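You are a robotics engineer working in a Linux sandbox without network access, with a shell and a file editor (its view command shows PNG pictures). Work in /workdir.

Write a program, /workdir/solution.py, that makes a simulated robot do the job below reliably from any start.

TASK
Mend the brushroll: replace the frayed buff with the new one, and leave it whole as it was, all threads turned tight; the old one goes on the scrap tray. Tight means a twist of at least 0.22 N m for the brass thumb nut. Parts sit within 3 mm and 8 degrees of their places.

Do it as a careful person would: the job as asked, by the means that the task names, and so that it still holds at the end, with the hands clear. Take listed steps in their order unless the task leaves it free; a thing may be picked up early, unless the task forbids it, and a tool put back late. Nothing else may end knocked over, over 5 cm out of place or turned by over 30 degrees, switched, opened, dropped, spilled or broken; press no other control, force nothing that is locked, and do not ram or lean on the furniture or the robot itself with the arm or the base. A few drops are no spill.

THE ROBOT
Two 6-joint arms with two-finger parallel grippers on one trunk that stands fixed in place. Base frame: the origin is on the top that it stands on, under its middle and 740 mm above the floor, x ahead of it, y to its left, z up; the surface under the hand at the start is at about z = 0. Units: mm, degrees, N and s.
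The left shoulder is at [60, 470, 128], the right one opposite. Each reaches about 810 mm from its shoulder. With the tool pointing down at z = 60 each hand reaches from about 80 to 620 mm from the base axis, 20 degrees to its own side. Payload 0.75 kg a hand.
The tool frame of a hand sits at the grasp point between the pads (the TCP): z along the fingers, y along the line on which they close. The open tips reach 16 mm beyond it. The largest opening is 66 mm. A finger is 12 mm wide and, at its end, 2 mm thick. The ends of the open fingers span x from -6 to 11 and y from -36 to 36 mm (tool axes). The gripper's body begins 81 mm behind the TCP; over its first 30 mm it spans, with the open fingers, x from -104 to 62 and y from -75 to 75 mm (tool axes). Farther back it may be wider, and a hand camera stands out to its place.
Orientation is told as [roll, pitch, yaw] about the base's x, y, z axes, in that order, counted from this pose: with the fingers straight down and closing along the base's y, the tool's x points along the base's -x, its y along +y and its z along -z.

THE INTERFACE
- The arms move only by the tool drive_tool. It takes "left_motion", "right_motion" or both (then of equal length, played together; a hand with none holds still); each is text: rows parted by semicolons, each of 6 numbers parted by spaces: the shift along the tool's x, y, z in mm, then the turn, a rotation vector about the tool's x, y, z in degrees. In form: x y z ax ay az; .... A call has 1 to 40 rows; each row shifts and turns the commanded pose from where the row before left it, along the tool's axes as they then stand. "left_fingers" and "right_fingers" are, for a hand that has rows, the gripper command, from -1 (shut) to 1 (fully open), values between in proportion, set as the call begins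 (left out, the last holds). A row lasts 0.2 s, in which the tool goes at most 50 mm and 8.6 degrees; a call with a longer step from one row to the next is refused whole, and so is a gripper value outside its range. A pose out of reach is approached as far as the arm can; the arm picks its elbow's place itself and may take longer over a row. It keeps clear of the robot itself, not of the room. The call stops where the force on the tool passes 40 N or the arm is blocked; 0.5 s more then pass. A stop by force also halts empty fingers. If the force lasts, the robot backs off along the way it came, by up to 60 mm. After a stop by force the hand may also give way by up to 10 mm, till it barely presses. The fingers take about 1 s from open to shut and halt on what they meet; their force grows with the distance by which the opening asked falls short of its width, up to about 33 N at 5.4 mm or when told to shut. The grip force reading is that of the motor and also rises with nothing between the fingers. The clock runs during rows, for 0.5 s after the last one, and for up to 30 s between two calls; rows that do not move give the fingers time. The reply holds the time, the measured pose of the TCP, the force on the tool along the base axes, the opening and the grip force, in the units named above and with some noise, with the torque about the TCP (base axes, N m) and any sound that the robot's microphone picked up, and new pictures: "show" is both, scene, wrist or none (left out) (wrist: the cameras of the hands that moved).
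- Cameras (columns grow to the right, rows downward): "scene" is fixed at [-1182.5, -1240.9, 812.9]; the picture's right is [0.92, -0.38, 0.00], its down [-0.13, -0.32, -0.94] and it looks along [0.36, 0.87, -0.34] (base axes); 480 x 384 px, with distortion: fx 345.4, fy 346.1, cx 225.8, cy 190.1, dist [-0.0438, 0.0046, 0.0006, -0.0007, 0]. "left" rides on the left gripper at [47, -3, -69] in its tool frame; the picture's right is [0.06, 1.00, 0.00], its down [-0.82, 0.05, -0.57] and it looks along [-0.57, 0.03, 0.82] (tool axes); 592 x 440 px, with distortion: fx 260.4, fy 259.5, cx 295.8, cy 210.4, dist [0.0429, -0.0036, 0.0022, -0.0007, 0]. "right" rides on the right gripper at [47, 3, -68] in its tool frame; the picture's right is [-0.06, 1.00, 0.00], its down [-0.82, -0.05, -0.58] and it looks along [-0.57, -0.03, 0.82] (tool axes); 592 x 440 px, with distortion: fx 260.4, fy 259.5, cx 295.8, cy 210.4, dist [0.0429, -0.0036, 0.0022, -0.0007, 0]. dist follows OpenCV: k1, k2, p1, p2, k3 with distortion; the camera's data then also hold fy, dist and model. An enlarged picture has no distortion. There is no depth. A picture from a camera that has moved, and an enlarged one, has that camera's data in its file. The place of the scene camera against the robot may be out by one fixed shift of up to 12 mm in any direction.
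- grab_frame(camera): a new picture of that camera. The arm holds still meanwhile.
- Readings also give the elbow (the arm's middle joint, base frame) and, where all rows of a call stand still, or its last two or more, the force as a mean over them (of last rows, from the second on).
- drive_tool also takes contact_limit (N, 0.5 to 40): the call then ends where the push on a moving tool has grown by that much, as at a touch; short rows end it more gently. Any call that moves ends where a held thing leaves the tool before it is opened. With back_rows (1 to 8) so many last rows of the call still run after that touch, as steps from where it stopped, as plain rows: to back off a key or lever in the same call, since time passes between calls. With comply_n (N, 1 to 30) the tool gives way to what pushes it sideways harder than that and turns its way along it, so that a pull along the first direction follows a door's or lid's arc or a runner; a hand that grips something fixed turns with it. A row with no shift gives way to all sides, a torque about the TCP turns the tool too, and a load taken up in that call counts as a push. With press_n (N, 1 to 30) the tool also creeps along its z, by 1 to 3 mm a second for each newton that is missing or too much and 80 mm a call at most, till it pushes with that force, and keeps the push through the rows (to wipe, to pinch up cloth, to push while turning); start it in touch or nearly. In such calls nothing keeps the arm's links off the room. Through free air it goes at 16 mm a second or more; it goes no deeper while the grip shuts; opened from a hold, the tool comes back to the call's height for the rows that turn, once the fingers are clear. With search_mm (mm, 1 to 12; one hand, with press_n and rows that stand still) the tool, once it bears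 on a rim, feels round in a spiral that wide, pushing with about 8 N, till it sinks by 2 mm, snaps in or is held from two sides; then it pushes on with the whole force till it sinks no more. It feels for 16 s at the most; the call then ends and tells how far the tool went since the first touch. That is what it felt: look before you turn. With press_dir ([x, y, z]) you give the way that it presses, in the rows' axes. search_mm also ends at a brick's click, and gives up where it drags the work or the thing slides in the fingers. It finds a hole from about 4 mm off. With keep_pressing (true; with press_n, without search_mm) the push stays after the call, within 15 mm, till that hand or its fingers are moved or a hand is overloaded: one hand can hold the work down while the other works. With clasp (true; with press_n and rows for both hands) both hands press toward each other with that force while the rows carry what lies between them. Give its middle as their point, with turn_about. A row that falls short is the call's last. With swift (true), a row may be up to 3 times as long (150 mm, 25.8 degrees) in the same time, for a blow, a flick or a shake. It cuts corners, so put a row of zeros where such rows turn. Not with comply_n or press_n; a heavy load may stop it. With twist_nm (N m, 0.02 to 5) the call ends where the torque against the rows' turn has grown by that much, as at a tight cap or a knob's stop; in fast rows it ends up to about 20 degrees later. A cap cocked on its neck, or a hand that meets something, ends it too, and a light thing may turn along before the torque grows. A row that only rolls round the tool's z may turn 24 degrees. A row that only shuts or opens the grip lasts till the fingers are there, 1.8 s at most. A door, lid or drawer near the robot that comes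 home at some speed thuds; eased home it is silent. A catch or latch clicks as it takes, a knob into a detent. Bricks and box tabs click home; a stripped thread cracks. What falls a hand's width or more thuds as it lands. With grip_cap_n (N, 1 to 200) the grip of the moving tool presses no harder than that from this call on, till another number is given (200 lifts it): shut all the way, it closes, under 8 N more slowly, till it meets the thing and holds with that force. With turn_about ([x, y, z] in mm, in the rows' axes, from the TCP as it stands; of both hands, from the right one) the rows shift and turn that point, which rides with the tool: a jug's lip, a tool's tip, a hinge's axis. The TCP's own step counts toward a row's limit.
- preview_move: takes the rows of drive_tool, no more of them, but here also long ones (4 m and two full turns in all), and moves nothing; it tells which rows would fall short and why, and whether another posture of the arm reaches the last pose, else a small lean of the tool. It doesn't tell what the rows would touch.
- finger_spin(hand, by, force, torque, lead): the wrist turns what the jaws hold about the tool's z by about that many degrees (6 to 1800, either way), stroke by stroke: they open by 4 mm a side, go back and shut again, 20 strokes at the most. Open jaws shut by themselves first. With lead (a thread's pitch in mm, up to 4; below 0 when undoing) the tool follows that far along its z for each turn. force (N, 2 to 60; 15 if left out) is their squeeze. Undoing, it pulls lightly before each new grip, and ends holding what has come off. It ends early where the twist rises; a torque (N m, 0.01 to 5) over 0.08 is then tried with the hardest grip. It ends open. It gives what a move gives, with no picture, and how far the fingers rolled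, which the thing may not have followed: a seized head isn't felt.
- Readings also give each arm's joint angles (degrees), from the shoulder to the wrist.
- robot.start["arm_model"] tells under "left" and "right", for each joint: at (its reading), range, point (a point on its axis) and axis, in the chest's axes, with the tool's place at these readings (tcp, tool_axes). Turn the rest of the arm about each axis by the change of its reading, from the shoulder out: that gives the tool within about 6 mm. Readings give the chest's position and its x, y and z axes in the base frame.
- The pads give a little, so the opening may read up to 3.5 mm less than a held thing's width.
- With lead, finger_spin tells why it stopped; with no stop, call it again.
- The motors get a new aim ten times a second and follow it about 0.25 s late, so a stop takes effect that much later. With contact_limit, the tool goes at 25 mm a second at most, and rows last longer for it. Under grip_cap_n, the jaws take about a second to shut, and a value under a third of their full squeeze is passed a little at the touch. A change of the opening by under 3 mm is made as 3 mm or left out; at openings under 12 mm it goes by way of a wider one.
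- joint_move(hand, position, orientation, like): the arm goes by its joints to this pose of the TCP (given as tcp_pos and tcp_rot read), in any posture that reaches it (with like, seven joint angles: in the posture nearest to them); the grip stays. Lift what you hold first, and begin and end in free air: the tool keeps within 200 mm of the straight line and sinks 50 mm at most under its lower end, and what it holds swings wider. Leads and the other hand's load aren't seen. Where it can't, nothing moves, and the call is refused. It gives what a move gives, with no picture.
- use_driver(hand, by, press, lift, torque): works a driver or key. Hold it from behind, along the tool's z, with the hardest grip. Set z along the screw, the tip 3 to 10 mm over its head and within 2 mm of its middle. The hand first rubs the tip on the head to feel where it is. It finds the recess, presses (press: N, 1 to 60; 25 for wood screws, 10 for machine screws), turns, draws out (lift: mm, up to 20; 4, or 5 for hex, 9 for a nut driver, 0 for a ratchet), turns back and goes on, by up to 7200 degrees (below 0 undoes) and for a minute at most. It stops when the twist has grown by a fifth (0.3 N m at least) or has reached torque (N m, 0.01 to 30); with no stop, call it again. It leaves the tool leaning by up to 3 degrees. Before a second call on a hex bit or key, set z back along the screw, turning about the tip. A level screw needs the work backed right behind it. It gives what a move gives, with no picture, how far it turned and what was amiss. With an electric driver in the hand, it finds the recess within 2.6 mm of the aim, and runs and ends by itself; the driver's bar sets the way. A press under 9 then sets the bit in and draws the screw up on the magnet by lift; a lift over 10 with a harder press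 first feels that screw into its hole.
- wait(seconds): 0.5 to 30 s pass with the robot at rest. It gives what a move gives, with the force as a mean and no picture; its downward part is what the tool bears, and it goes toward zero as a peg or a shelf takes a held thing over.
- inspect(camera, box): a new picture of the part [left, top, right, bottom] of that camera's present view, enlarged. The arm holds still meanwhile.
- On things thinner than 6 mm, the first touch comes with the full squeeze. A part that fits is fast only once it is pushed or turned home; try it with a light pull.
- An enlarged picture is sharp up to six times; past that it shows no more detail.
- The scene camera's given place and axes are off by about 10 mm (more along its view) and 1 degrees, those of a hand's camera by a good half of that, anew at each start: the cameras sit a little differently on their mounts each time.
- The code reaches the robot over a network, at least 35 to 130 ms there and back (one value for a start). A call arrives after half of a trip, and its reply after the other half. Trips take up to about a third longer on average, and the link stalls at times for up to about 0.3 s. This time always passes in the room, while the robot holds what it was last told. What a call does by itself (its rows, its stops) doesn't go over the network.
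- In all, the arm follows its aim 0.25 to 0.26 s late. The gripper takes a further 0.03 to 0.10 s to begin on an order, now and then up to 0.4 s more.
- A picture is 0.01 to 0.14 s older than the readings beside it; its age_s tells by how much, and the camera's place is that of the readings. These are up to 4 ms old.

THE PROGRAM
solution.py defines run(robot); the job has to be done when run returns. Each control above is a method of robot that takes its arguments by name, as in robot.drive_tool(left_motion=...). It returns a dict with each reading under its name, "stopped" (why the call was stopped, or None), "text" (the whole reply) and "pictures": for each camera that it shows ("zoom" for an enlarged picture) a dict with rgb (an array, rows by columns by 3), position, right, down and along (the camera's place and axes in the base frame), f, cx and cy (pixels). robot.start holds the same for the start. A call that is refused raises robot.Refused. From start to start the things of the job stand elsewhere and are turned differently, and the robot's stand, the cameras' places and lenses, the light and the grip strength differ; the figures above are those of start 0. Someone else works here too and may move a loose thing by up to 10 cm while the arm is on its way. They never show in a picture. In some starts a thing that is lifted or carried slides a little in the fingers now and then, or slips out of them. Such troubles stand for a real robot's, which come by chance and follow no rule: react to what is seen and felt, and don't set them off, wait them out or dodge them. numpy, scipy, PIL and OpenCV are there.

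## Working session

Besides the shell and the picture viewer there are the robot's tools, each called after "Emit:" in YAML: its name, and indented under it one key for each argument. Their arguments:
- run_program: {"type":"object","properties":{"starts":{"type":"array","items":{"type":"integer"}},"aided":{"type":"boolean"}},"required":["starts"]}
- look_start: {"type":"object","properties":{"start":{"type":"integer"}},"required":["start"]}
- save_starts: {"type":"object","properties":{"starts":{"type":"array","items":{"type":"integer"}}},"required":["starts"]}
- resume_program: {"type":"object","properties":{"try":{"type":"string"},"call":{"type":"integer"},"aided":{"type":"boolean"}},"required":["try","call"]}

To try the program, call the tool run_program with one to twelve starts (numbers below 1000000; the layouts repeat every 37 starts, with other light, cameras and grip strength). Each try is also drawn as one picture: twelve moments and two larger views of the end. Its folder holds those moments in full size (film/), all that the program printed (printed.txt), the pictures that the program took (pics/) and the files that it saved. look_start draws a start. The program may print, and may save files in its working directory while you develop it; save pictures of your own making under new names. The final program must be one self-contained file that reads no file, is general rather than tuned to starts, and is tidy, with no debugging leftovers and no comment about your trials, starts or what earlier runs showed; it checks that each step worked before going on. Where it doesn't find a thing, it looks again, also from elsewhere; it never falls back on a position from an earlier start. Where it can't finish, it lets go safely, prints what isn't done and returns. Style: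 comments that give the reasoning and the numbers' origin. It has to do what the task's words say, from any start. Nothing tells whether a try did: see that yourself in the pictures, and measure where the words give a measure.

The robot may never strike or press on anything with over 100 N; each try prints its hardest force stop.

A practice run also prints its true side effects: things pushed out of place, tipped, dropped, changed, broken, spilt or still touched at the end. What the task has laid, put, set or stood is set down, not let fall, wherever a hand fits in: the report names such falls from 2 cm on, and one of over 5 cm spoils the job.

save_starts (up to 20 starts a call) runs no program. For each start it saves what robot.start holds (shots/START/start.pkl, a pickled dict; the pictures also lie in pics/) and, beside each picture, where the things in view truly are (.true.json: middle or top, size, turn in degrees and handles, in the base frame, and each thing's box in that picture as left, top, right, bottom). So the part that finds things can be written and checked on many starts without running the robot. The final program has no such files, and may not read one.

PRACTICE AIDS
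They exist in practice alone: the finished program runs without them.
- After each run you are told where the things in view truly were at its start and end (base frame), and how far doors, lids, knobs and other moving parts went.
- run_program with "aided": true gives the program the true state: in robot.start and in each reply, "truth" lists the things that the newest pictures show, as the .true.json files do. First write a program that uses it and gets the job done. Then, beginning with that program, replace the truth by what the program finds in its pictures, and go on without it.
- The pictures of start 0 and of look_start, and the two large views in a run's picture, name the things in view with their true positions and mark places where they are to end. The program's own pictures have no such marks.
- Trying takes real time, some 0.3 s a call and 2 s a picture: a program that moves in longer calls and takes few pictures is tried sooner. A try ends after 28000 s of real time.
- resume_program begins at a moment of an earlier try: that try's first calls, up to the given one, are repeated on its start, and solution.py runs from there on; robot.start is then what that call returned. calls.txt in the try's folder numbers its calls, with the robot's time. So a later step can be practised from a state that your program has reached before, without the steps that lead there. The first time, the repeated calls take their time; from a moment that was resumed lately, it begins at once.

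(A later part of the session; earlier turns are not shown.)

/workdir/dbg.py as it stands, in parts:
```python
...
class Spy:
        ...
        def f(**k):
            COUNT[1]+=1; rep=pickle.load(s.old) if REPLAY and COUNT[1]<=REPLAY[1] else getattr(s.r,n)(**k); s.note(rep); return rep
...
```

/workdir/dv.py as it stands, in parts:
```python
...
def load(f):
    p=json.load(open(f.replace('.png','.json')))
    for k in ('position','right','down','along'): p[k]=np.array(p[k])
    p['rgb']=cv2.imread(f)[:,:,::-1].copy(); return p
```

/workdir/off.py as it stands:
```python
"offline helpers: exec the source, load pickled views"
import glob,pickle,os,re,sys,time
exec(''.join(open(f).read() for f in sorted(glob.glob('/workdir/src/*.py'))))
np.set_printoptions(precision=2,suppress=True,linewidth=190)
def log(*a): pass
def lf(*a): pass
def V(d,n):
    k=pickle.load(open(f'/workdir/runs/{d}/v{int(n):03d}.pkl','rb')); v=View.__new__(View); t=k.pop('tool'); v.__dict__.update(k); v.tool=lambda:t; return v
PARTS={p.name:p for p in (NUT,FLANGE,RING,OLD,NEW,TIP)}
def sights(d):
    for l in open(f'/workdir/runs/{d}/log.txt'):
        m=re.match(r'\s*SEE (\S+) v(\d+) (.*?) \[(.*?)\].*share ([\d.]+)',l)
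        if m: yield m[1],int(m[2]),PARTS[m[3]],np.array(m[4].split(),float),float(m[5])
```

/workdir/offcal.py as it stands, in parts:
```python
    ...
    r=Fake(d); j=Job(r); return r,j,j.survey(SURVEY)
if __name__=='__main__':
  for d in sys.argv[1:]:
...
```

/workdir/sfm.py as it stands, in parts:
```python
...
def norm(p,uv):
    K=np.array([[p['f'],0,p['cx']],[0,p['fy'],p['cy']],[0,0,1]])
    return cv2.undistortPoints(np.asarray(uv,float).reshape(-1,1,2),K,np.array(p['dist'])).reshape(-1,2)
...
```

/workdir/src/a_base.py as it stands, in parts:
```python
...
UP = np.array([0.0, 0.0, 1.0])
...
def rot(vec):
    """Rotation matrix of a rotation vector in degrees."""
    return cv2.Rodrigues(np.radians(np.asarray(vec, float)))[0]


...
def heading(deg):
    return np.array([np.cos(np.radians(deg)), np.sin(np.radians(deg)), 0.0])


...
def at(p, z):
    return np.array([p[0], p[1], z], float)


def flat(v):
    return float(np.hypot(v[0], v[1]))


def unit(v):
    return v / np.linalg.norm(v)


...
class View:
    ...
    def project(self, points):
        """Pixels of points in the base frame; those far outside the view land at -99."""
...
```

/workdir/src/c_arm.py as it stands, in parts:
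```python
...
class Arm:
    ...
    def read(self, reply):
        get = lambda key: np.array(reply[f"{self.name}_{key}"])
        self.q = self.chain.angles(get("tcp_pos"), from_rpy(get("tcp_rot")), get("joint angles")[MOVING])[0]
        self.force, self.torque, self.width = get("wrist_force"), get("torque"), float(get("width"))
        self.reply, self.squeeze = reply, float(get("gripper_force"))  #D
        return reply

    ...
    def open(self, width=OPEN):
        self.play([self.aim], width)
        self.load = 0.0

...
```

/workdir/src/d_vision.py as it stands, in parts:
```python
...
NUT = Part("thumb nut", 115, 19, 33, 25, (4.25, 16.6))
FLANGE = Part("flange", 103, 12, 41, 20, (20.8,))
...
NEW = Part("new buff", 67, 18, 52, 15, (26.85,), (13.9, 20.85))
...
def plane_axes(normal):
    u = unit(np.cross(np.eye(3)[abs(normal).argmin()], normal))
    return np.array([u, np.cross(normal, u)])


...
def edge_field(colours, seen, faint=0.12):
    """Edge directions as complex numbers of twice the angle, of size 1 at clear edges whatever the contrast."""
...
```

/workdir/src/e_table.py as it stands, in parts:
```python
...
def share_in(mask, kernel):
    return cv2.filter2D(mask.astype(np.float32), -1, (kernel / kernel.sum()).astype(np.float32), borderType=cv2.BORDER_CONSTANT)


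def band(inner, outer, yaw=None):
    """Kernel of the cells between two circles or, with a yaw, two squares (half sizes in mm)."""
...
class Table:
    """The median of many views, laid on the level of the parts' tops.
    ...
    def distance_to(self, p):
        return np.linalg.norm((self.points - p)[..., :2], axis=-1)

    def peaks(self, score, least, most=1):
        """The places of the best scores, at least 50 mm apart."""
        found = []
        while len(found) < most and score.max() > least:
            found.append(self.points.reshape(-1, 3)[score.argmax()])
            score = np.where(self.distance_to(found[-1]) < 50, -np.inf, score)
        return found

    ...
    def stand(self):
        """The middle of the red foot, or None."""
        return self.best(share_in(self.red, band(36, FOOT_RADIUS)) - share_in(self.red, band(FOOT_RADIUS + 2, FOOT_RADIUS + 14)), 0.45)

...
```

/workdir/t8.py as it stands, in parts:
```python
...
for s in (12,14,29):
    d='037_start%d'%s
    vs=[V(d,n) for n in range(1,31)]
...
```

```bash
cd /workdir && cp -r src src_v3 && cat > t9.py <<'E'
exec(open('off.py').read())
from scipy.optimize import minimize
def circles(part):
    h=part.height/2
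    top=[(r,h,1) for r in part.rims+part.seams]
    return top+([(16.6,5-h,-1),(10,-h,-1),(4.25,-h,-1)] if part is NUT else [(r,-h,-1) for r in part.rims+part.seams])
SP=np.c_[np.cos(np.radians(np.arange(0,360,10))),np.sin(np.radians(np.arange(0,360,10)))]
def contour(part,centre,normal,eye):
    spokes=SP@plane_axes(normal); sight=unit(eye-centre); points=[];ways=[]
    for r,level,side in circles(part):
        shown=spokes[(side*normal@sight>0.2)|((r>part.width/2-1)&(spokes@sight>0.2))]
        points.append(centre+level*normal+r*shown); ways.append(shown)
    return np.concatenate(points),np.cross(normal,np.concatenate(ways))
def find_tumbled(views,part,near):
    fields=[]
    for view in views:
        px=view.f[0]/np.linalg.norm(near-view.p)
        e=edge_field(cv2.GaussianBlur(np.sqrt(view.rgb.astype(np.float32)+4),(0,0),0.8),np.ones(view.rgb.shape[:2],bool))
        e=np.dstack([e.real,e.imag]).astype(np.float32)
        fields.append({mm:cv2.GaussianBlur(e,(0,0),mm*px) for mm in (1.5,0.6,0.2)})
    def agreement(centres,normal,blur):
        total=count=0; middle=centres.mean(0)
        for view,field in zip(views,fields):
            points,tangents=contour(part,middle,normal,view.p)
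            if len(points):
                uv=view.project(points); way=-np.exp(2j*np.angle((view.project(points+tangents)-uv)@[1j,1]))
                edges=cv2.remap(field[blur],(uv+(view.project(centres)-view.project(middle))[:,None]).astype(np.float32),None,cv2.INTER_LINEAR)
                total+=edges[...,0]@way.real+edges[...,1]@way.imag; count+=len(points)
        return total/max(count,1)
    steps=np.arange(-24,25,3.0); grid=np.stack(np.meshgrid(steps,steps,np.arange(0,21,4.0)),-1).reshape(-1,3)
    guesses=[]
    t0=time.time()
    for tilt in range(0,181 if part is NUT else 91,10):
        s,c=np.sin(np.radians(tilt)),np.cos(np.radians(tilt))
        centres=grid+at(near,(part.width*s+part.height*abs(c))/2)
        for turn in np.linspace(0,360,int(36*s)+1,endpoint=False):
            normal=s*heading(turn)+c*UP; sc=agreement(centres,normal,1.5); guesses.append((sc.max(),centres[sc.argmax()],normal))
    t1=time.time()
    def refined(guess,blur):
        _,centre,normal=guess
        pose=lambda x:(centre+x[:3],rot(2*x[3:]@plane_axes(normal))@normal)
        def cost(x):
            c,n=pose(x); return -agreement(c[None],n,blur)[0]
        fit=minimize(cost,np.zeros(5),method='Nelder-Mead',options=dict(initial_simplex=3*blur*np.eye(6,5,-1),xatol=0.1,fatol=1e-3))
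        return (-fit.fun,*pose(fit.x))
    for keep,blur in ((20,0.6),(3,0.2)):
        guesses=[refined(g,blur) for g in sorted(guesses,key=lambda g:-g[0])[:keep]]
        print([round(g[0],2) for g in guesses])
    print('time',t1-t0,time.time()-t1)
    return max(guesses,key=lambda g:g[0])
if __name__=='__main__':
  ims=[]
  for s,P in ((12,[170,280,35]),(14,[340,358,35]),(29,[362,752,35])):
    d='037_start%d'%s; vs=[V(d,n) for n in (32,34,36)]
    g=find_tumbled(vs,NEW,np.array(P,float)); print(s,g)
    row=[]
    for v in vs:
        im=v.rgb.copy()
        for u in v.project(contour(NEW,g[1],g[2],v.p)[0]): cv2.circle(im,tuple(u.round().astype(int).tolist()),1,(255,0,0),-1)
        row.append(cv2.resize(im,(592,440)))
    ims.append(np.hstack(row))
    print('  other parts',[round(find_tumbled(vs,q,np.array(P,float))[0],2) for q in (FLANGE,)], 'elsewhere',find_tumbled(vs,NEW,np.array(P,float)+[30,-45,0])[0])
  cv2.imwrite('m1.png',np.vstack(ims)[...,::-1])
E
python t9.py
```

```text
[np.float64(0.75), np.float64(0.75), np.float64(0.74), np.float64(0.75), np.float64(0.75), np.float64(0.75), np.float64(0.75), np.float64(0.75), np.float64(0.29), np.float64(0.75), np.float64(0.74), np.float64(0.27), np.float64(0.28), np.float64(0.28), np.float64(0.28), np.float64(0.75), np.float64(0.25), np.float64(0.75), np.float64(0.25), np.float64(0.25)]
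[np.float64(0.85), np.float64(0.85), np.float64(0.85)]
time 2.6897850036621094 2.3053033351898193
12 (np.float64(0.8510462134171954), array([158.96, 275.42,  28.16]), array([-0.09, -1.  , -0.01]))
[np.float64(0.4), np.float64(0.42), np.float64(0.44), np.float64(0.37), np.float64(0.42), np.float64(0.43), np.float64(0.4), np.float64(0.33), np.float64(0.35), np.float64(0.38), np.float64(0.42), np.float64(0.35), np.float64(0.33), np.float64(0.31), np.float64(0.44), np.float64(0.32), np.float64(0.4), np.float64(0.42), np.float64(0.31), np.float64(0.27)]
[np.float64(0.47), np.float64(0.47), np.float64(0.47)]
time 1.4495720863342285 1.624011516571045
[np.float64(0.16), np.float64(0.11), np.float64(0.11), np.float64(0.11), np.float64(0.11), np.float64(0.14), np.float64(0.14), np.float64(0.11), np.float64(0.12), np.float64(0.11), np.float64(0.12), np.float64(0.11), np.float64(0.11), np.float64(0.11), np.float64(0.13), np.float64(0.1), np.float64(0.11), np.float64(0.09), np.float64(0.13), np.float64(0.11)]
[np.float64(0.19), np.float64(0.15), np.float64(0.15)]
time 2.730086088180542 1.6847741603851318
  other parts [np.float64(0.47)] elsewhere 0.18610296516852254
[np.float64(0.63), np.float64(0.63), np.float64(0.63), np.float64(0.63), np.float64(0.44), np.float64(0.63), np.float64(0.63), np.float64(0.32), np.float64(0.63), np.float64(0.63), np.float64(0.26), np.float64(0.63), np.float64(0.33), np.float64(0.35), np.float64(0.44), np.float64(0.35), np.float64(0.37), np.float64(0.23), np.float64(0.21), np.float64(0.27)]
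[np.float64(0.71), np.float64(0.71), np.float64(0.71)]
time 2.79255747795105 1.9736204147338867
14 (np.float64(0.7069306555146804), array([329.38, 355.78,  42.78]), array([1.  , 0.08, 0.03]))
[np.float64(0.3), np.float64(0.3), np.float64(0.37), np.float64(0.3), np.float64(0.34), np.float64(0.31), np.float64(0.35), np.float64(0.3), np.float64(0.3), np.float64(0.27), np.float64(0.32), np.float64(0.3), np.float64(0.34), np.float64(0.3), np.float64(0.31), np.float64(0.29), np.float64(0.31), np.float64(0.31), np.float64(0.31), np.float64(0.31)]
[np.float64(0.41), np.float64(0.39), np.float64(0.38)]
time 1.526322364807129 1.5010907649993896
[np.float64(0.24), np.float64(0.23), np.float64(0.26), np.float64(0.23), np.float64(0.19), np.float64(0.2), np.float64(0.21), np.float64(0.2), np.float64(0.23), np.float64(0.18), np.float64(0.23), np.float64(0.18), np.float64(0.18), np.float64(0.22), np.float64(0.18), np.float64(0.17), np.float64(0.18), np.float64(0.17), np.float64(0.2), np.float64(0.19)]
[np.float64(0.27), np.float64(0.25), np.float64(0.26)]
time 2.8780250549316406 2.1539108753204346
  other parts [np.float64(0.41)] elsewhere 0.2691152555052058
[np.float64(0.69), np.float64(0.69), np.float64(0.69), np.float64(0.53), np.float64(0.69), np.float64(0.48), np.float64(0.69), np.float64(0.69), np.float64(0.69), np.float64(0.53), np.float64(0.32), np.float64(0.31), np.float64(0.69), np.float64(0.48), np.float64(0.23), np.float64(0.69), np.float64(0.21), np.float64(0.69), np.float64(0.3), np.float64(0.22)]
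[np.float64(0.79), np.float64(0.79), np.float64(0.79)]
time 2.603208303451538 1.8585116863250732
29 (np.float64(0.7942116918174322), array([352.83, 748.52,  26.73]), array([0.21, 0.98, 0.  ]))
[np.float64(0.4), np.float64(0.4), np.float64(0.4), np.float64(0.4), np.float64(0.34), np.float64(0.29), np.float64(0.31), np.float64(0.38), np.float64(0.3), np.float64(0.3), np.float64(0.32), np.float64(0.32), np.float64(0.27), np.float64(0.36), np.float64(0.37), np.float64(0.32), np.float64(0.33), np.float64(0.33), np.float64(0.32), np.float64(0.32)]
[np.float64(0.45), np.float64(0.45), np.float64(0.44)]
time 1.4365615844726562 1.8509953022003174
[np.float64(0.19), np.float64(0.24), np.float64(0.24), np.float64(0.19), np.float64(0.22), np.float64(0.16), np.float64(0.24), np.float64(0.22), np.float64(0.19), np.float64(0.21), np.float64(0.16), np.float64(0.2), np.float64(0.18), np.float64(0.14), np.float64(0.13), np.float64(0.15), np.float64(0.21), np.float64(0.14), np.float64(0.15), np.float64(0.22)]
[np.float64(0.25), np.float64(0.25), np.float64(0.25)]
time 2.5690760612487793 2.326568841934204
  other parts [np.float64(0.45)] elsewhere 0.25353085780314716
```

View /workdir/m1.png

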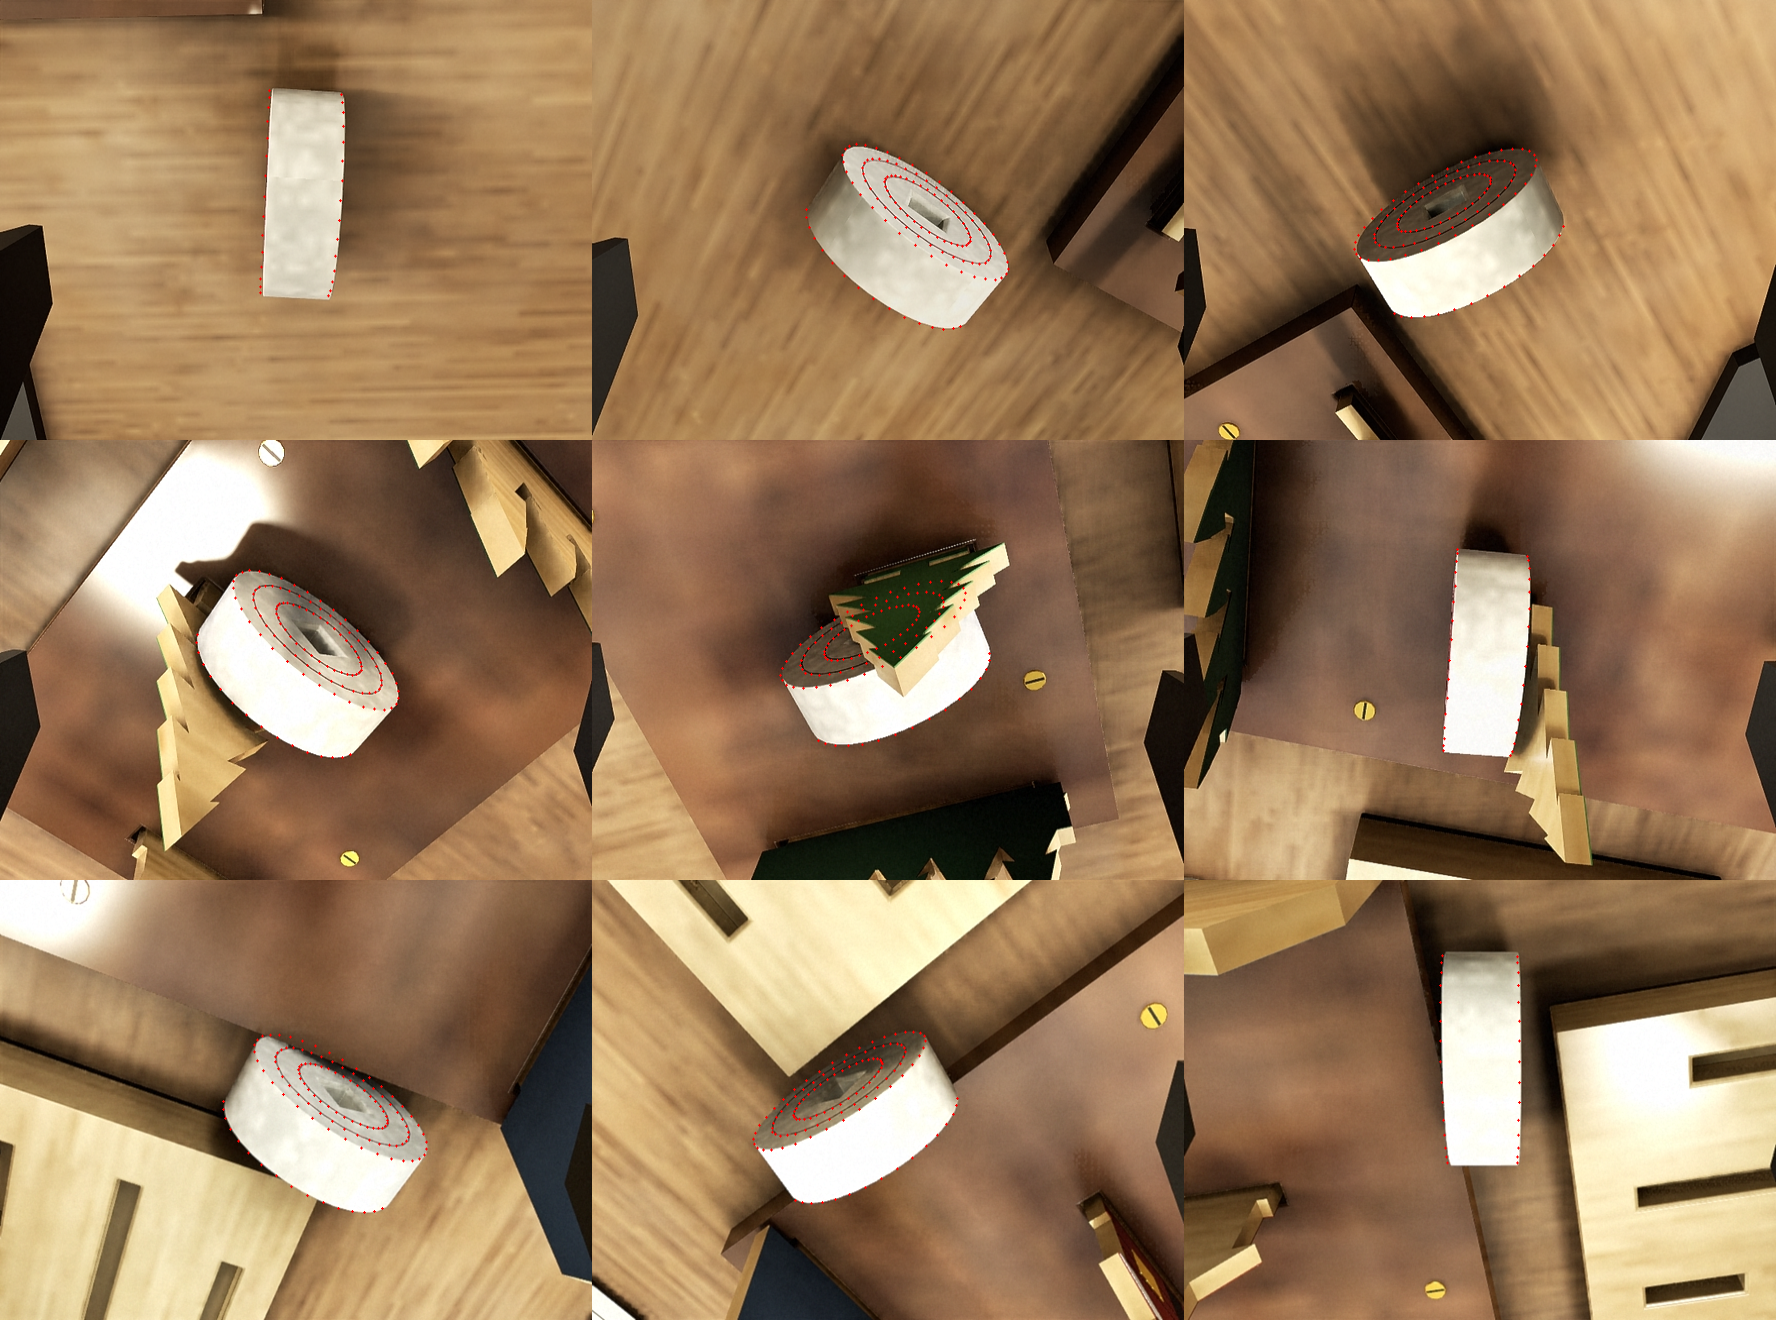

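```bash
cd /workdir && cat > t10.py <<'E'
exec(open('off.py').read())
ims=[]
for s in (1,5,10,15,17,19):
    d='033_start%d'%s
    n=len(glob.glob(f'runs/{d}/v*.pkl')); wide=[k for k in range(1,n+1) if V(d,k).dist.any()]
    runs=[k for k in wide if k>16 and all(k+i in wide for i in range(16))]
    k=runs[-1]; A=Table([V(d,i) for i in range(1,17)]); B=Table([V(d,i) for i in range(k,k+16)])
    new=(A.wood|A.red)&B.seen&~B.wood&~B.red&~B.paper
    img=np.clip(np.exp(B.colour)*[150,115,75],0,255).astype(np.uint8)*B.seen[...,None]
    m=img.copy(); m[new]=[0,0,255]
    score=share_in(new,band(0,16))-share_in(new,band(36,46))
    print(s,[(p[:2].tolist(),round(float(score[B.distance_to(p)<1][0]),2)) for p in B.peaks(score,0.2,8)])
    ims.append(np.hstack([img[::-1,::-1][:,200:700],m[::-1,::-1][:,200:700]]))
cv2.imwrite('m1.png',np.hstack([np.vstack(ims[:3]),np.vstack(ims[3:])])[...,::-1])
E
python t10.py
```

```text
1 [([64.0, -156.0], 1.0), ([148.0, -152.0], 0.98), ([154.0, -226.0], 0.73), ([244.0, 444.0], 0.32)]
5 [([14.0, 208.0], 0.99), ([292.0, 40.0], 0.99), ([290.0, 236.0], 0.66), ([144.0, 170.0], 0.34), ([306.0, 512.0], 0.33), ([-22.0, -98.0], 0.21), ([116.0, -358.0], 0.21), ([298.0, -536.0], 0.21)]
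10 [([298.0, 22.0], 0.99), ([62.0, 222.0], 0.94), ([168.0, 18.0], 0.73), ([248.0, -460.0], 0.52), ([230.0, 196.0], 0.29), ([228.0, 146.0], 0.29), ([240.0, 416.0], 0.22), ([120.0, -360.0], 0.21)]
15 [([126.0, 158.0], 0.99), ([198.0, 222.0], 0.93), ([112.0, 230.0], 0.75), ([266.0, 48.0], 0.33), ([224.0, 452.0], 0.3), ([96.0, -356.0], 0.25), ([134.0, 372.0], 0.25)]
17 [([302.0, -102.0], 0.99), ([80.0, -156.0], 0.98), ([372.0, -592.0], 0.97), ([260.0, -338.0], 0.82), ([186.0, -296.0], 0.79), ([154.0, -182.0], 0.75), ([202.0, -350.0], 0.7), ([152.0, -62.0], 0.31)]
19 [([110.0, 146.0], 0.97), ([226.0, 222.0], 0.97), ([152.0, 224.0], 0.64), ([242.0, 36.0], 0.32)]
```

View /workdir/m1.png

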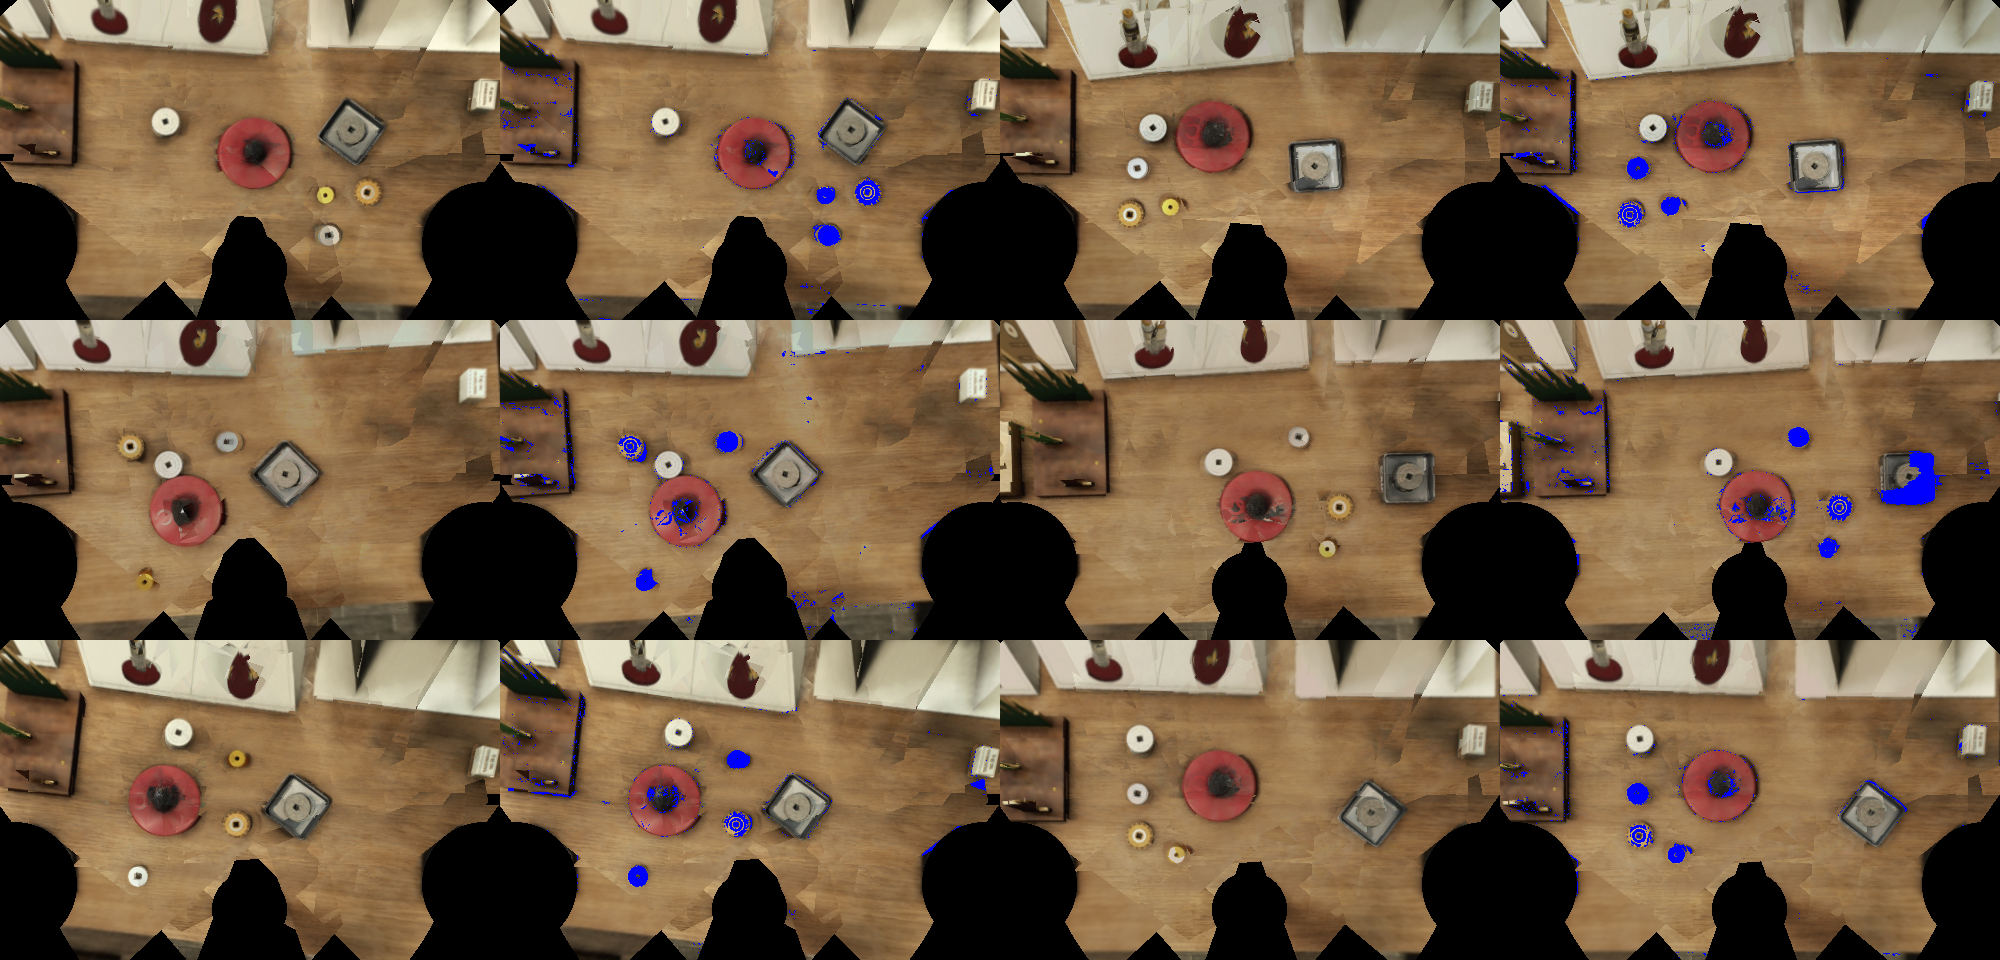

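```bash
cd /workdir && for d in runs/033_*; do echo -n "$d: "; grep -c "felt its load go" $d/log.txt; done; grep -h -B4 "felt its load go" runs/033_start{1,5,10}/log.txt | grep -v TRUE | sed 's/ lag \[[^]]*\]//' | cut -c1-170 | head -50
```

```text
runs/033_start1: 0
runs/033_start10: 0
runs/033_start13: 0
runs/033_start15: 1
runs/033_start16: 1
runs/033_start17: 1
runs/033_start18: 2
runs/033_start19: 2
runs/033_start3: 2
runs/033_start5: 0
runs/033_start7: 3
runs/033_start8: 1
```

```bash
cd /workdir && for s in 15 17 18 19 3 7; do grep -v "TRUE\|TEXT" runs/033_start$s/log.txt | grep -B2 -A1 "felt its load go" | grep -v "MISHAP\|^--" | sed 's/ lag \[[^]]*\]//; s/stopped in row.*//' | cut -c1-130; done
```

```text
gripped new buff c291 t=488 l [284.5 191.5 21.6] [-0.1 0.1 79.0] F [0.8 -0.2 3.0] Tz 0.02 w 51.4 5.1  
STOPPED c292 t=489 l [284.5 191.6 21.5] [-0.1 0.1 79.0] F [0.6 -1.3 -0.8] Tz 0.01 w 51.3 0.2 
  SEE hand v051 new buff [-2.1 0.5 5.4] n [ 0.05 -0.01 -1.  ] share 0.99 score 0.91 yel 0.20 side 40.0
   glide c367 t=639 l [167.0 -14.9 107.2] [-0.4 -0.3 -52.7] F [0.9 -0.7 1.0] Tz -0.03 w 51.7 2.2  
STOPPED c368 t=640 l [167.0 -14.9 106.8] [-0.4 -0.4 -52.7] F [0.5 -0.6 0.5] Tz -0.02 w 51.7 2.4 
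  SEE hand v069 new buff [0.8 0.1 3.8] n [-0.02 -0.   -1.  ] share 0.93 score 0.70 yel 0.12 side 38.0
gripped frayed buff c188 t=319 r [296.5 13.9 86.8] [0.1 -0.0 83.9] F [0.0 0.1 1.5] Tz 0.02 w 51.0 3.3  
STOPPED c189 t=319 r [296.4 13.7 86.8] [0.1 0.1 83.9] F [0.2 -1.2 -0.6] Tz 0.0 w 51.0 2.4 
  SEE hand v025 frayed buff [0.2 0.6 1.7] n [-0.  0. -1.] share 0.84 score 0.56 yel 0.19 side -7.4
gripped new buff c397 t=656 r [180.8 -100.6 18.7] [-0.1 0.1 51.9] F [-1.4 -0.1 8.7] Tz 0.02 w 51.6 4.9  
STOPPED c398 t=657 r [180.0 -103.2 18.6] [-0.4 0.7 51.9] F [0.0 -0.8 -1.6] Tz 0.0 w 51.0 2.8 
  SEE hand v073 new buff [-0.7 0.4 1.4] n [ 0.01 -0.   -1.  ] share 1.00 score 0.93 yel 0.13 side -40.1
gripped frayed buff c181 t=312 l [247.1 60.3 87.5] [-0.1 0.2 -65.4] F [-0.4 -1.9 0.8] Tz 0.0 w 51.7 2.5  
STOPPED c182 t=313 l [247.2 60.3 87.5] [-0.1 0.2 -65.4] F [0.3 -1.9 1.0] Tz -0.01 w 51.7 2.8 
  SEE hand v025 frayed buff [0.1 0.4 2.6] n [-0. -0. -1.] share 0.81 score 0.57 yel 0.10 side 35.9
gripped new buff c291 t=488 l [340.7 217.9 20.1] [-0.0 0.2 -82.4] F [1.6 -1.5 4.4] Tz 0.04 w 51.7 1.6  
STOPPED c292 t=488 l [339.8 218.6 20.3] [-0.3 0.4 -82.5] F [0.2 -1.0 -0.9] Tz 0.0 w 51.7 1.9 
  SEE hand v052 new buff [0.5 0.4 3.0] n [-0.01 -0.01 -1.  ] share 0.99 score 0.91 yel 0.06 side -5.0
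   glide c196 t=321 r [171.8 -41.3 155.0] [-0.2 0.5 75.9] F [-1.5 -0.7 -2.0] Tz -0.01 w 52.0 2.1  
STOPPED c197 t=325 r [211.0 -242.8 59.9] [0.6 0.5 56.9] F [0.3 1.1 1.5] Tz 0.01 w 51.8 1.9 
  SEE hand v025 frayed buff [0.2 0.8 3.7] n [-0.01 -0.   -1.  ] share 0.96 score 0.69 yel 0.13 side -23.6
  SEE hand v050 new buff [0.4 0.2 1.8] n [-0.01  0.   -1.  ] share 1.00 score 0.88 yel 0.20 side -3.4
STOPPED c275 t=460 l [169.5 -42.4 149.4] [-0.2 1.7 -72.7] F [2.4 0.9 0.0] Tz -0.01 w 51.8 1.0 
  SEE hand v051 new buff [-3.0 0.7 1.2] n [-0.07  0.03 -1.  ] share 0.99 score 0.82 yel 0.13 side -7.5
gripped frayed buff c179 t=291 r [295.7 -72.8 87.4] [0.0 0.3 59.4] F [-0.9 -1.2 2.3] Tz -0.01 w 52.9 5.9  
STOPPED c180 t=293 r [295.9 -73.1 91.1] [0.0 0.4 59.4] F [0.3 0.2 -2.1] Tz -0.03 w 51.5 2.1 
  SEE hand v025 frayed buff [-1.0 0.4 1.5] n [-0.01 -0.   -1.  ] share 0.83 score 0.60 yel 0.15 side 17.9
gripped new buff c260 t=433 l [360.2 30.5 21.2] [-0.0 -0.0 84.5] F [-0.4 1.3 2.6] Tz -0.03 w 51.5 2.4  
STOPPED c261 t=434 l [359.5 31.6 21.2] [0.1 -0.2 84.5] F [0.6 -1.4 0.5] Tz -0.01 w 51.5 1.7 
  SEE hand v049 new buff [0.5 -0.2 1.2] n [-0.02  0.   -1.  ] share 0.99 score 0.92 yel 0.14 side -20.0
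gripped new buff c291 t=477 r [164.4 -45.6 19.0] [-0.1 -0.0 76.1] F [0.3 0.5 2.2] Tz -0.05 w 52.4 5.0  
STOPPED c292 t=478 r [163.4 -47.7 23.8] [0.0 0.4 76.2] F [-0.1 0.0 -3.4] Tz -0.02 w 51.2 1.8 
  SEE hand v053 new buff [0.6 0.3 0.6] n [-0.01  0.   -1.  ] share 1.00 score 0.91 yel 0.15 side 44.7
```

```bash
cd /workdir && cat > t11.py <<'E'
exec(open('off.py').read())
ims=[]
for s,true in ((0,64),(2,56),(9,79),(20,62),(27,72),(35,88)):
    d='032_start%d'%s; col=[]
    for ns in ((20,21,22),range(1,17)):
        T=Table([V(d,i) for i in ns]); ax=T.stand(); r=T.distance_to(ax)
        img=np.clip(np.exp(T.colour)*[150,115,75],0,255).astype(np.uint8)*T.seen[...,None]
        vote=(1.0*T.grey-T.wood)*(r>74)
        score=share_in(vote,band(0,27))*(r<110); p=T.peaks(score,0.02)
        print(s,true,ax,[ (q,flat(q-ax),score.max()) for q in p])
        m=img.copy(); m[T.grey]=[0,0,255]; m[T.white]=[0,255,255]; m[T.wood]=[0,90,0]
        i,j=np.unravel_index(r.argmin(),r.shape); col+=[cv2.resize(a[i-65:i+65,j-65:j+65][::-1,::-1],None,fx=2,fy=2,interpolation=0) for a in (img,m)]
    col.append(cv2.resize(V(d,23).rgb,(260,193)))
    ims.append(np.vstack(col))
cv2.imwrite('m1.png',np.hstack(ims)[...,::-1])
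E
python t11.py; cat runs/031_start26/log.txt | tail -5
```

```text
0 64 [236.  84.   0.] [(array([250., 146.,  18.]), 63.56099432828282, np.float32(0.28942809))]
0 64 [236.  80.   0.] [(array([248., 148.,  18.]), 69.05070600652827, np.float32(0.389948))]
2 56 [342.  72.   0.] [(array([286.,  76.,  18.]), 56.142675390472796, np.float32(0.12305026))]
2 56 [340.  72.   0.] [(array([286.,  80.,  18.]), 54.589376255824725, np.float32(0.08492201))]
9 79 [212.  10.   0.] [(array([218.,  90.,  18.]), 80.22468448052632, np.float32(0.65337956))]
9 79 [212.   8.   0.] [(array([218.,  88.,  18.]), 80.22468448052632, np.float32(0.65164644))]
20 62 [192. -34.   0.] [(array([200.,  28.,  18.]), 62.51399843235114, np.float32(0.25996533))]
20 62 [192. -34.   0.] [(array([200.,  30.,  18.]), 64.4980619863884, np.float32(0.3084922))]
27 72 [314.  56.   0.] [(array([356., 116.,  18.]), 73.23933369440222, np.float32(0.4800693))]
27 72 [310.  54.   0.] [(array([356., 116.,  18.]), 77.20103626247513, np.float32(0.57365686))]
35 88 [188. -46.   0.] [(array([224.,  22.,  18.]), 76.94153624668537, np.float32(0.56325823))]
35 88 [186. -48.   0.] [(array([224.,  24.,  18.]), 81.41252974819048, np.float32(0.6117851))]
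    joints = self.line(p, R, step, self.aim)
  File "solution.py", line 388, in line
    raise Trouble(f"{point.round()} is out of the {self.name} arm's reach")
<run_path>.Trouble: [340.  -7. 110.] is out of the left arm's reach
```

View /workdir/m1.png

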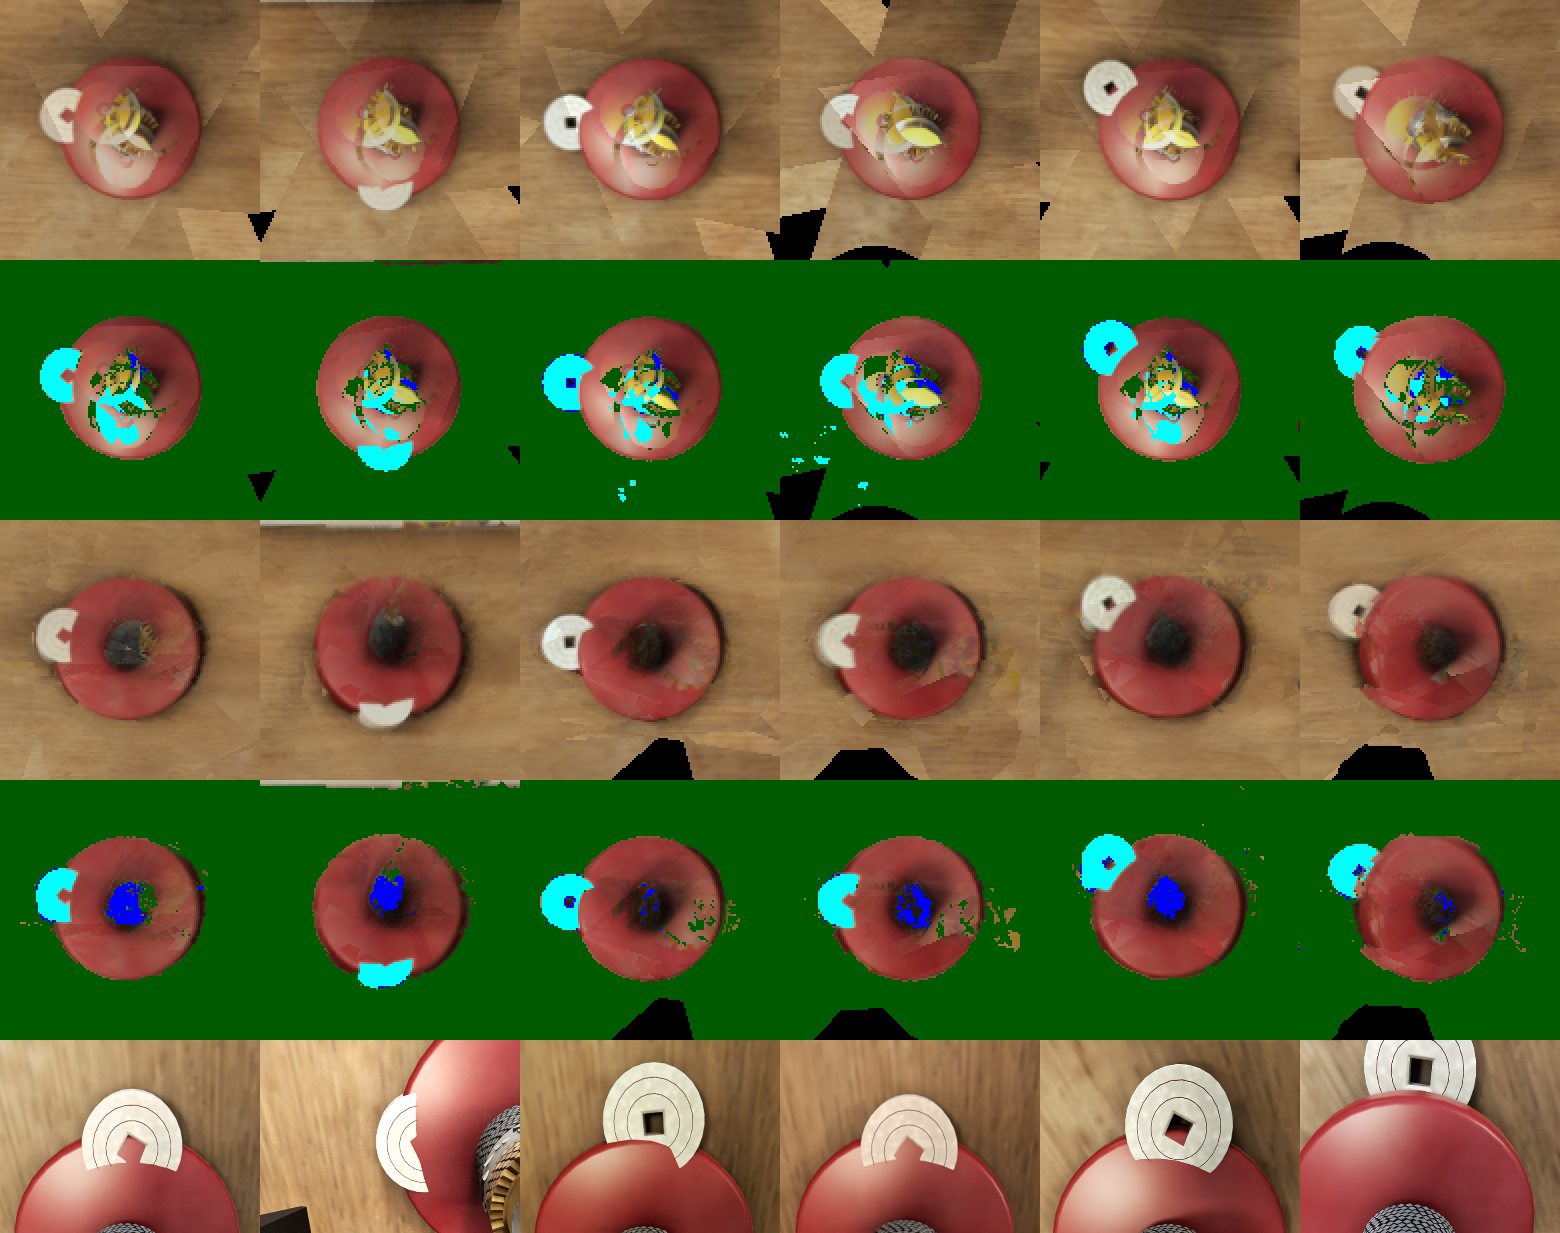

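```bash
cd /workdir && python - <<'E'
import json,glob
for s in (0,2,9,11,20,22,23,24,26,27,30,31,32,35):
    seen={}
    for f in glob.glob(f'/workdir/shots/{s}/pics/*.true.json'):
        j=json.load(open(f)); 
        for t in (j if isinstance(j,list) else j.get('things',j)): seen[t['name']]=t
    print(s,*[(n.split()[-1] if 'cut' not in n else n.split()[0],[int(v) for v in (t.get('centre') or t.get('top'))[:2]]) for n,t in seen.items() if n in('brushroll stand','buff','scrap tray','brushroll leaflet') or 'cut-out' in n])
E
```

```text
0 ('stand', [241, 79]) ('buff', [254, 142]) ('tray', [300, -162]) ('forest', [382, 408]) ('leaflet', [511, 105]) ('fir', [299, 442]) ('moose', [211, 394])
2 ('stand', [341, 73]) ('buff', [285, 77]) ('tray', [320, -180]) ('moose', [222, 358]) ('leaflet', [570, 125]) ('fir', [306, 412]) ('forest', [391, 384])
9 ('stand', [215, 5]) ('buff', [221, 84]) ('tray', [314, -220]) ('leaflet', [508, 136]) ('moose', [231, 404]) ('forest', [401, 428]) ('fir', [316, 457])
11 ('stand', [249, 141]) ('tray', [188, -167]) ('forest', [422, 405]) ('fir', [340, 444]) ('moose', [251, 400]) ('leaflet', [533, 101])
20 ('stand', [194, -34]) ('buff', [202, 27]) ('tray', [303, -287]) ('fir', [334, 408]) ('forest', [418, 375]) ('leaflet', [549, 108])
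22 ('stand', [251, 100]) ('tray', [240, -256]) ('leaflet', [506, 110]) ('forest', [408, 401]) ('fir', [327, 440]) ('moose', [237, 398])
23 ('stand', [244, 73]) ('buff', [238, 149]) ('tray', [242, -175]) ('forest', [364, 395]) ('fir', [281, 429]) ('leaflet', [532, 124]) ('moose', [193, 381])
24 ('stand', [268, 149]) ('buff', [267, 219]) ('tray', [357, -235]) ('forest', [360, 453]) ('fir', [273, 477]) ('moose', [192, 418]) ('leaflet', [533, 169])
26 ('stand', [321, 9]) ('tray', [216, -197]) ('leaflet', [554, 185]) ('moose', [207, 426]) ('forest', [377, 450])
27 ('stand', [316, 57]) ('buff', [357, 116]) ('tray', [274, -142]) ('moose', [247, 353]) ('leaflet', [576, 101]) ('fir', [335, 400]) ('forest', [418, 365])
30 ('stand', [226, 92]) ('buff', [236, 54]) ('tray', [142, -122]) ('forest', [383, 333]) ('fir', [298, 363]) ('leaflet', [513, 48])
31 ('stand', [209, 78]) ('tray', [303, -195]) ('leaflet', [528, 95]) ('forest', [385, 366]) ('fir', [300, 396])
32 ('stand', [186, 164]) ('tray', [206, -116]) ('fir', [286, 457]) ('forest', [371, 429]) ('moose', [202, 402]) ('leaflet', [488, 133])
35 ('stand', [188, -56]) ('buff', [228, 22]) ('tray', [392, -379]) ('fir', [305, 343]) ('forest', [392, 319])
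```

```bash
cd /workdir && python - <<'E'
import cv2,glob,numpy as np
ims=[cv2.resize(cv2.imread(glob.glob(f'shots/{s}/pics/*scene.png')[0])[110:250,200:460],None,fx=3.5,fy=3.5,interpolation=cv2.INTER_CUBIC) for s in (12,14,29,1)]
cv2.imwrite('m1.png',np.vstack([np.hstack(ims[:2]),np.hstack(ims[2:])]))
E
```

```text
(no output)
```

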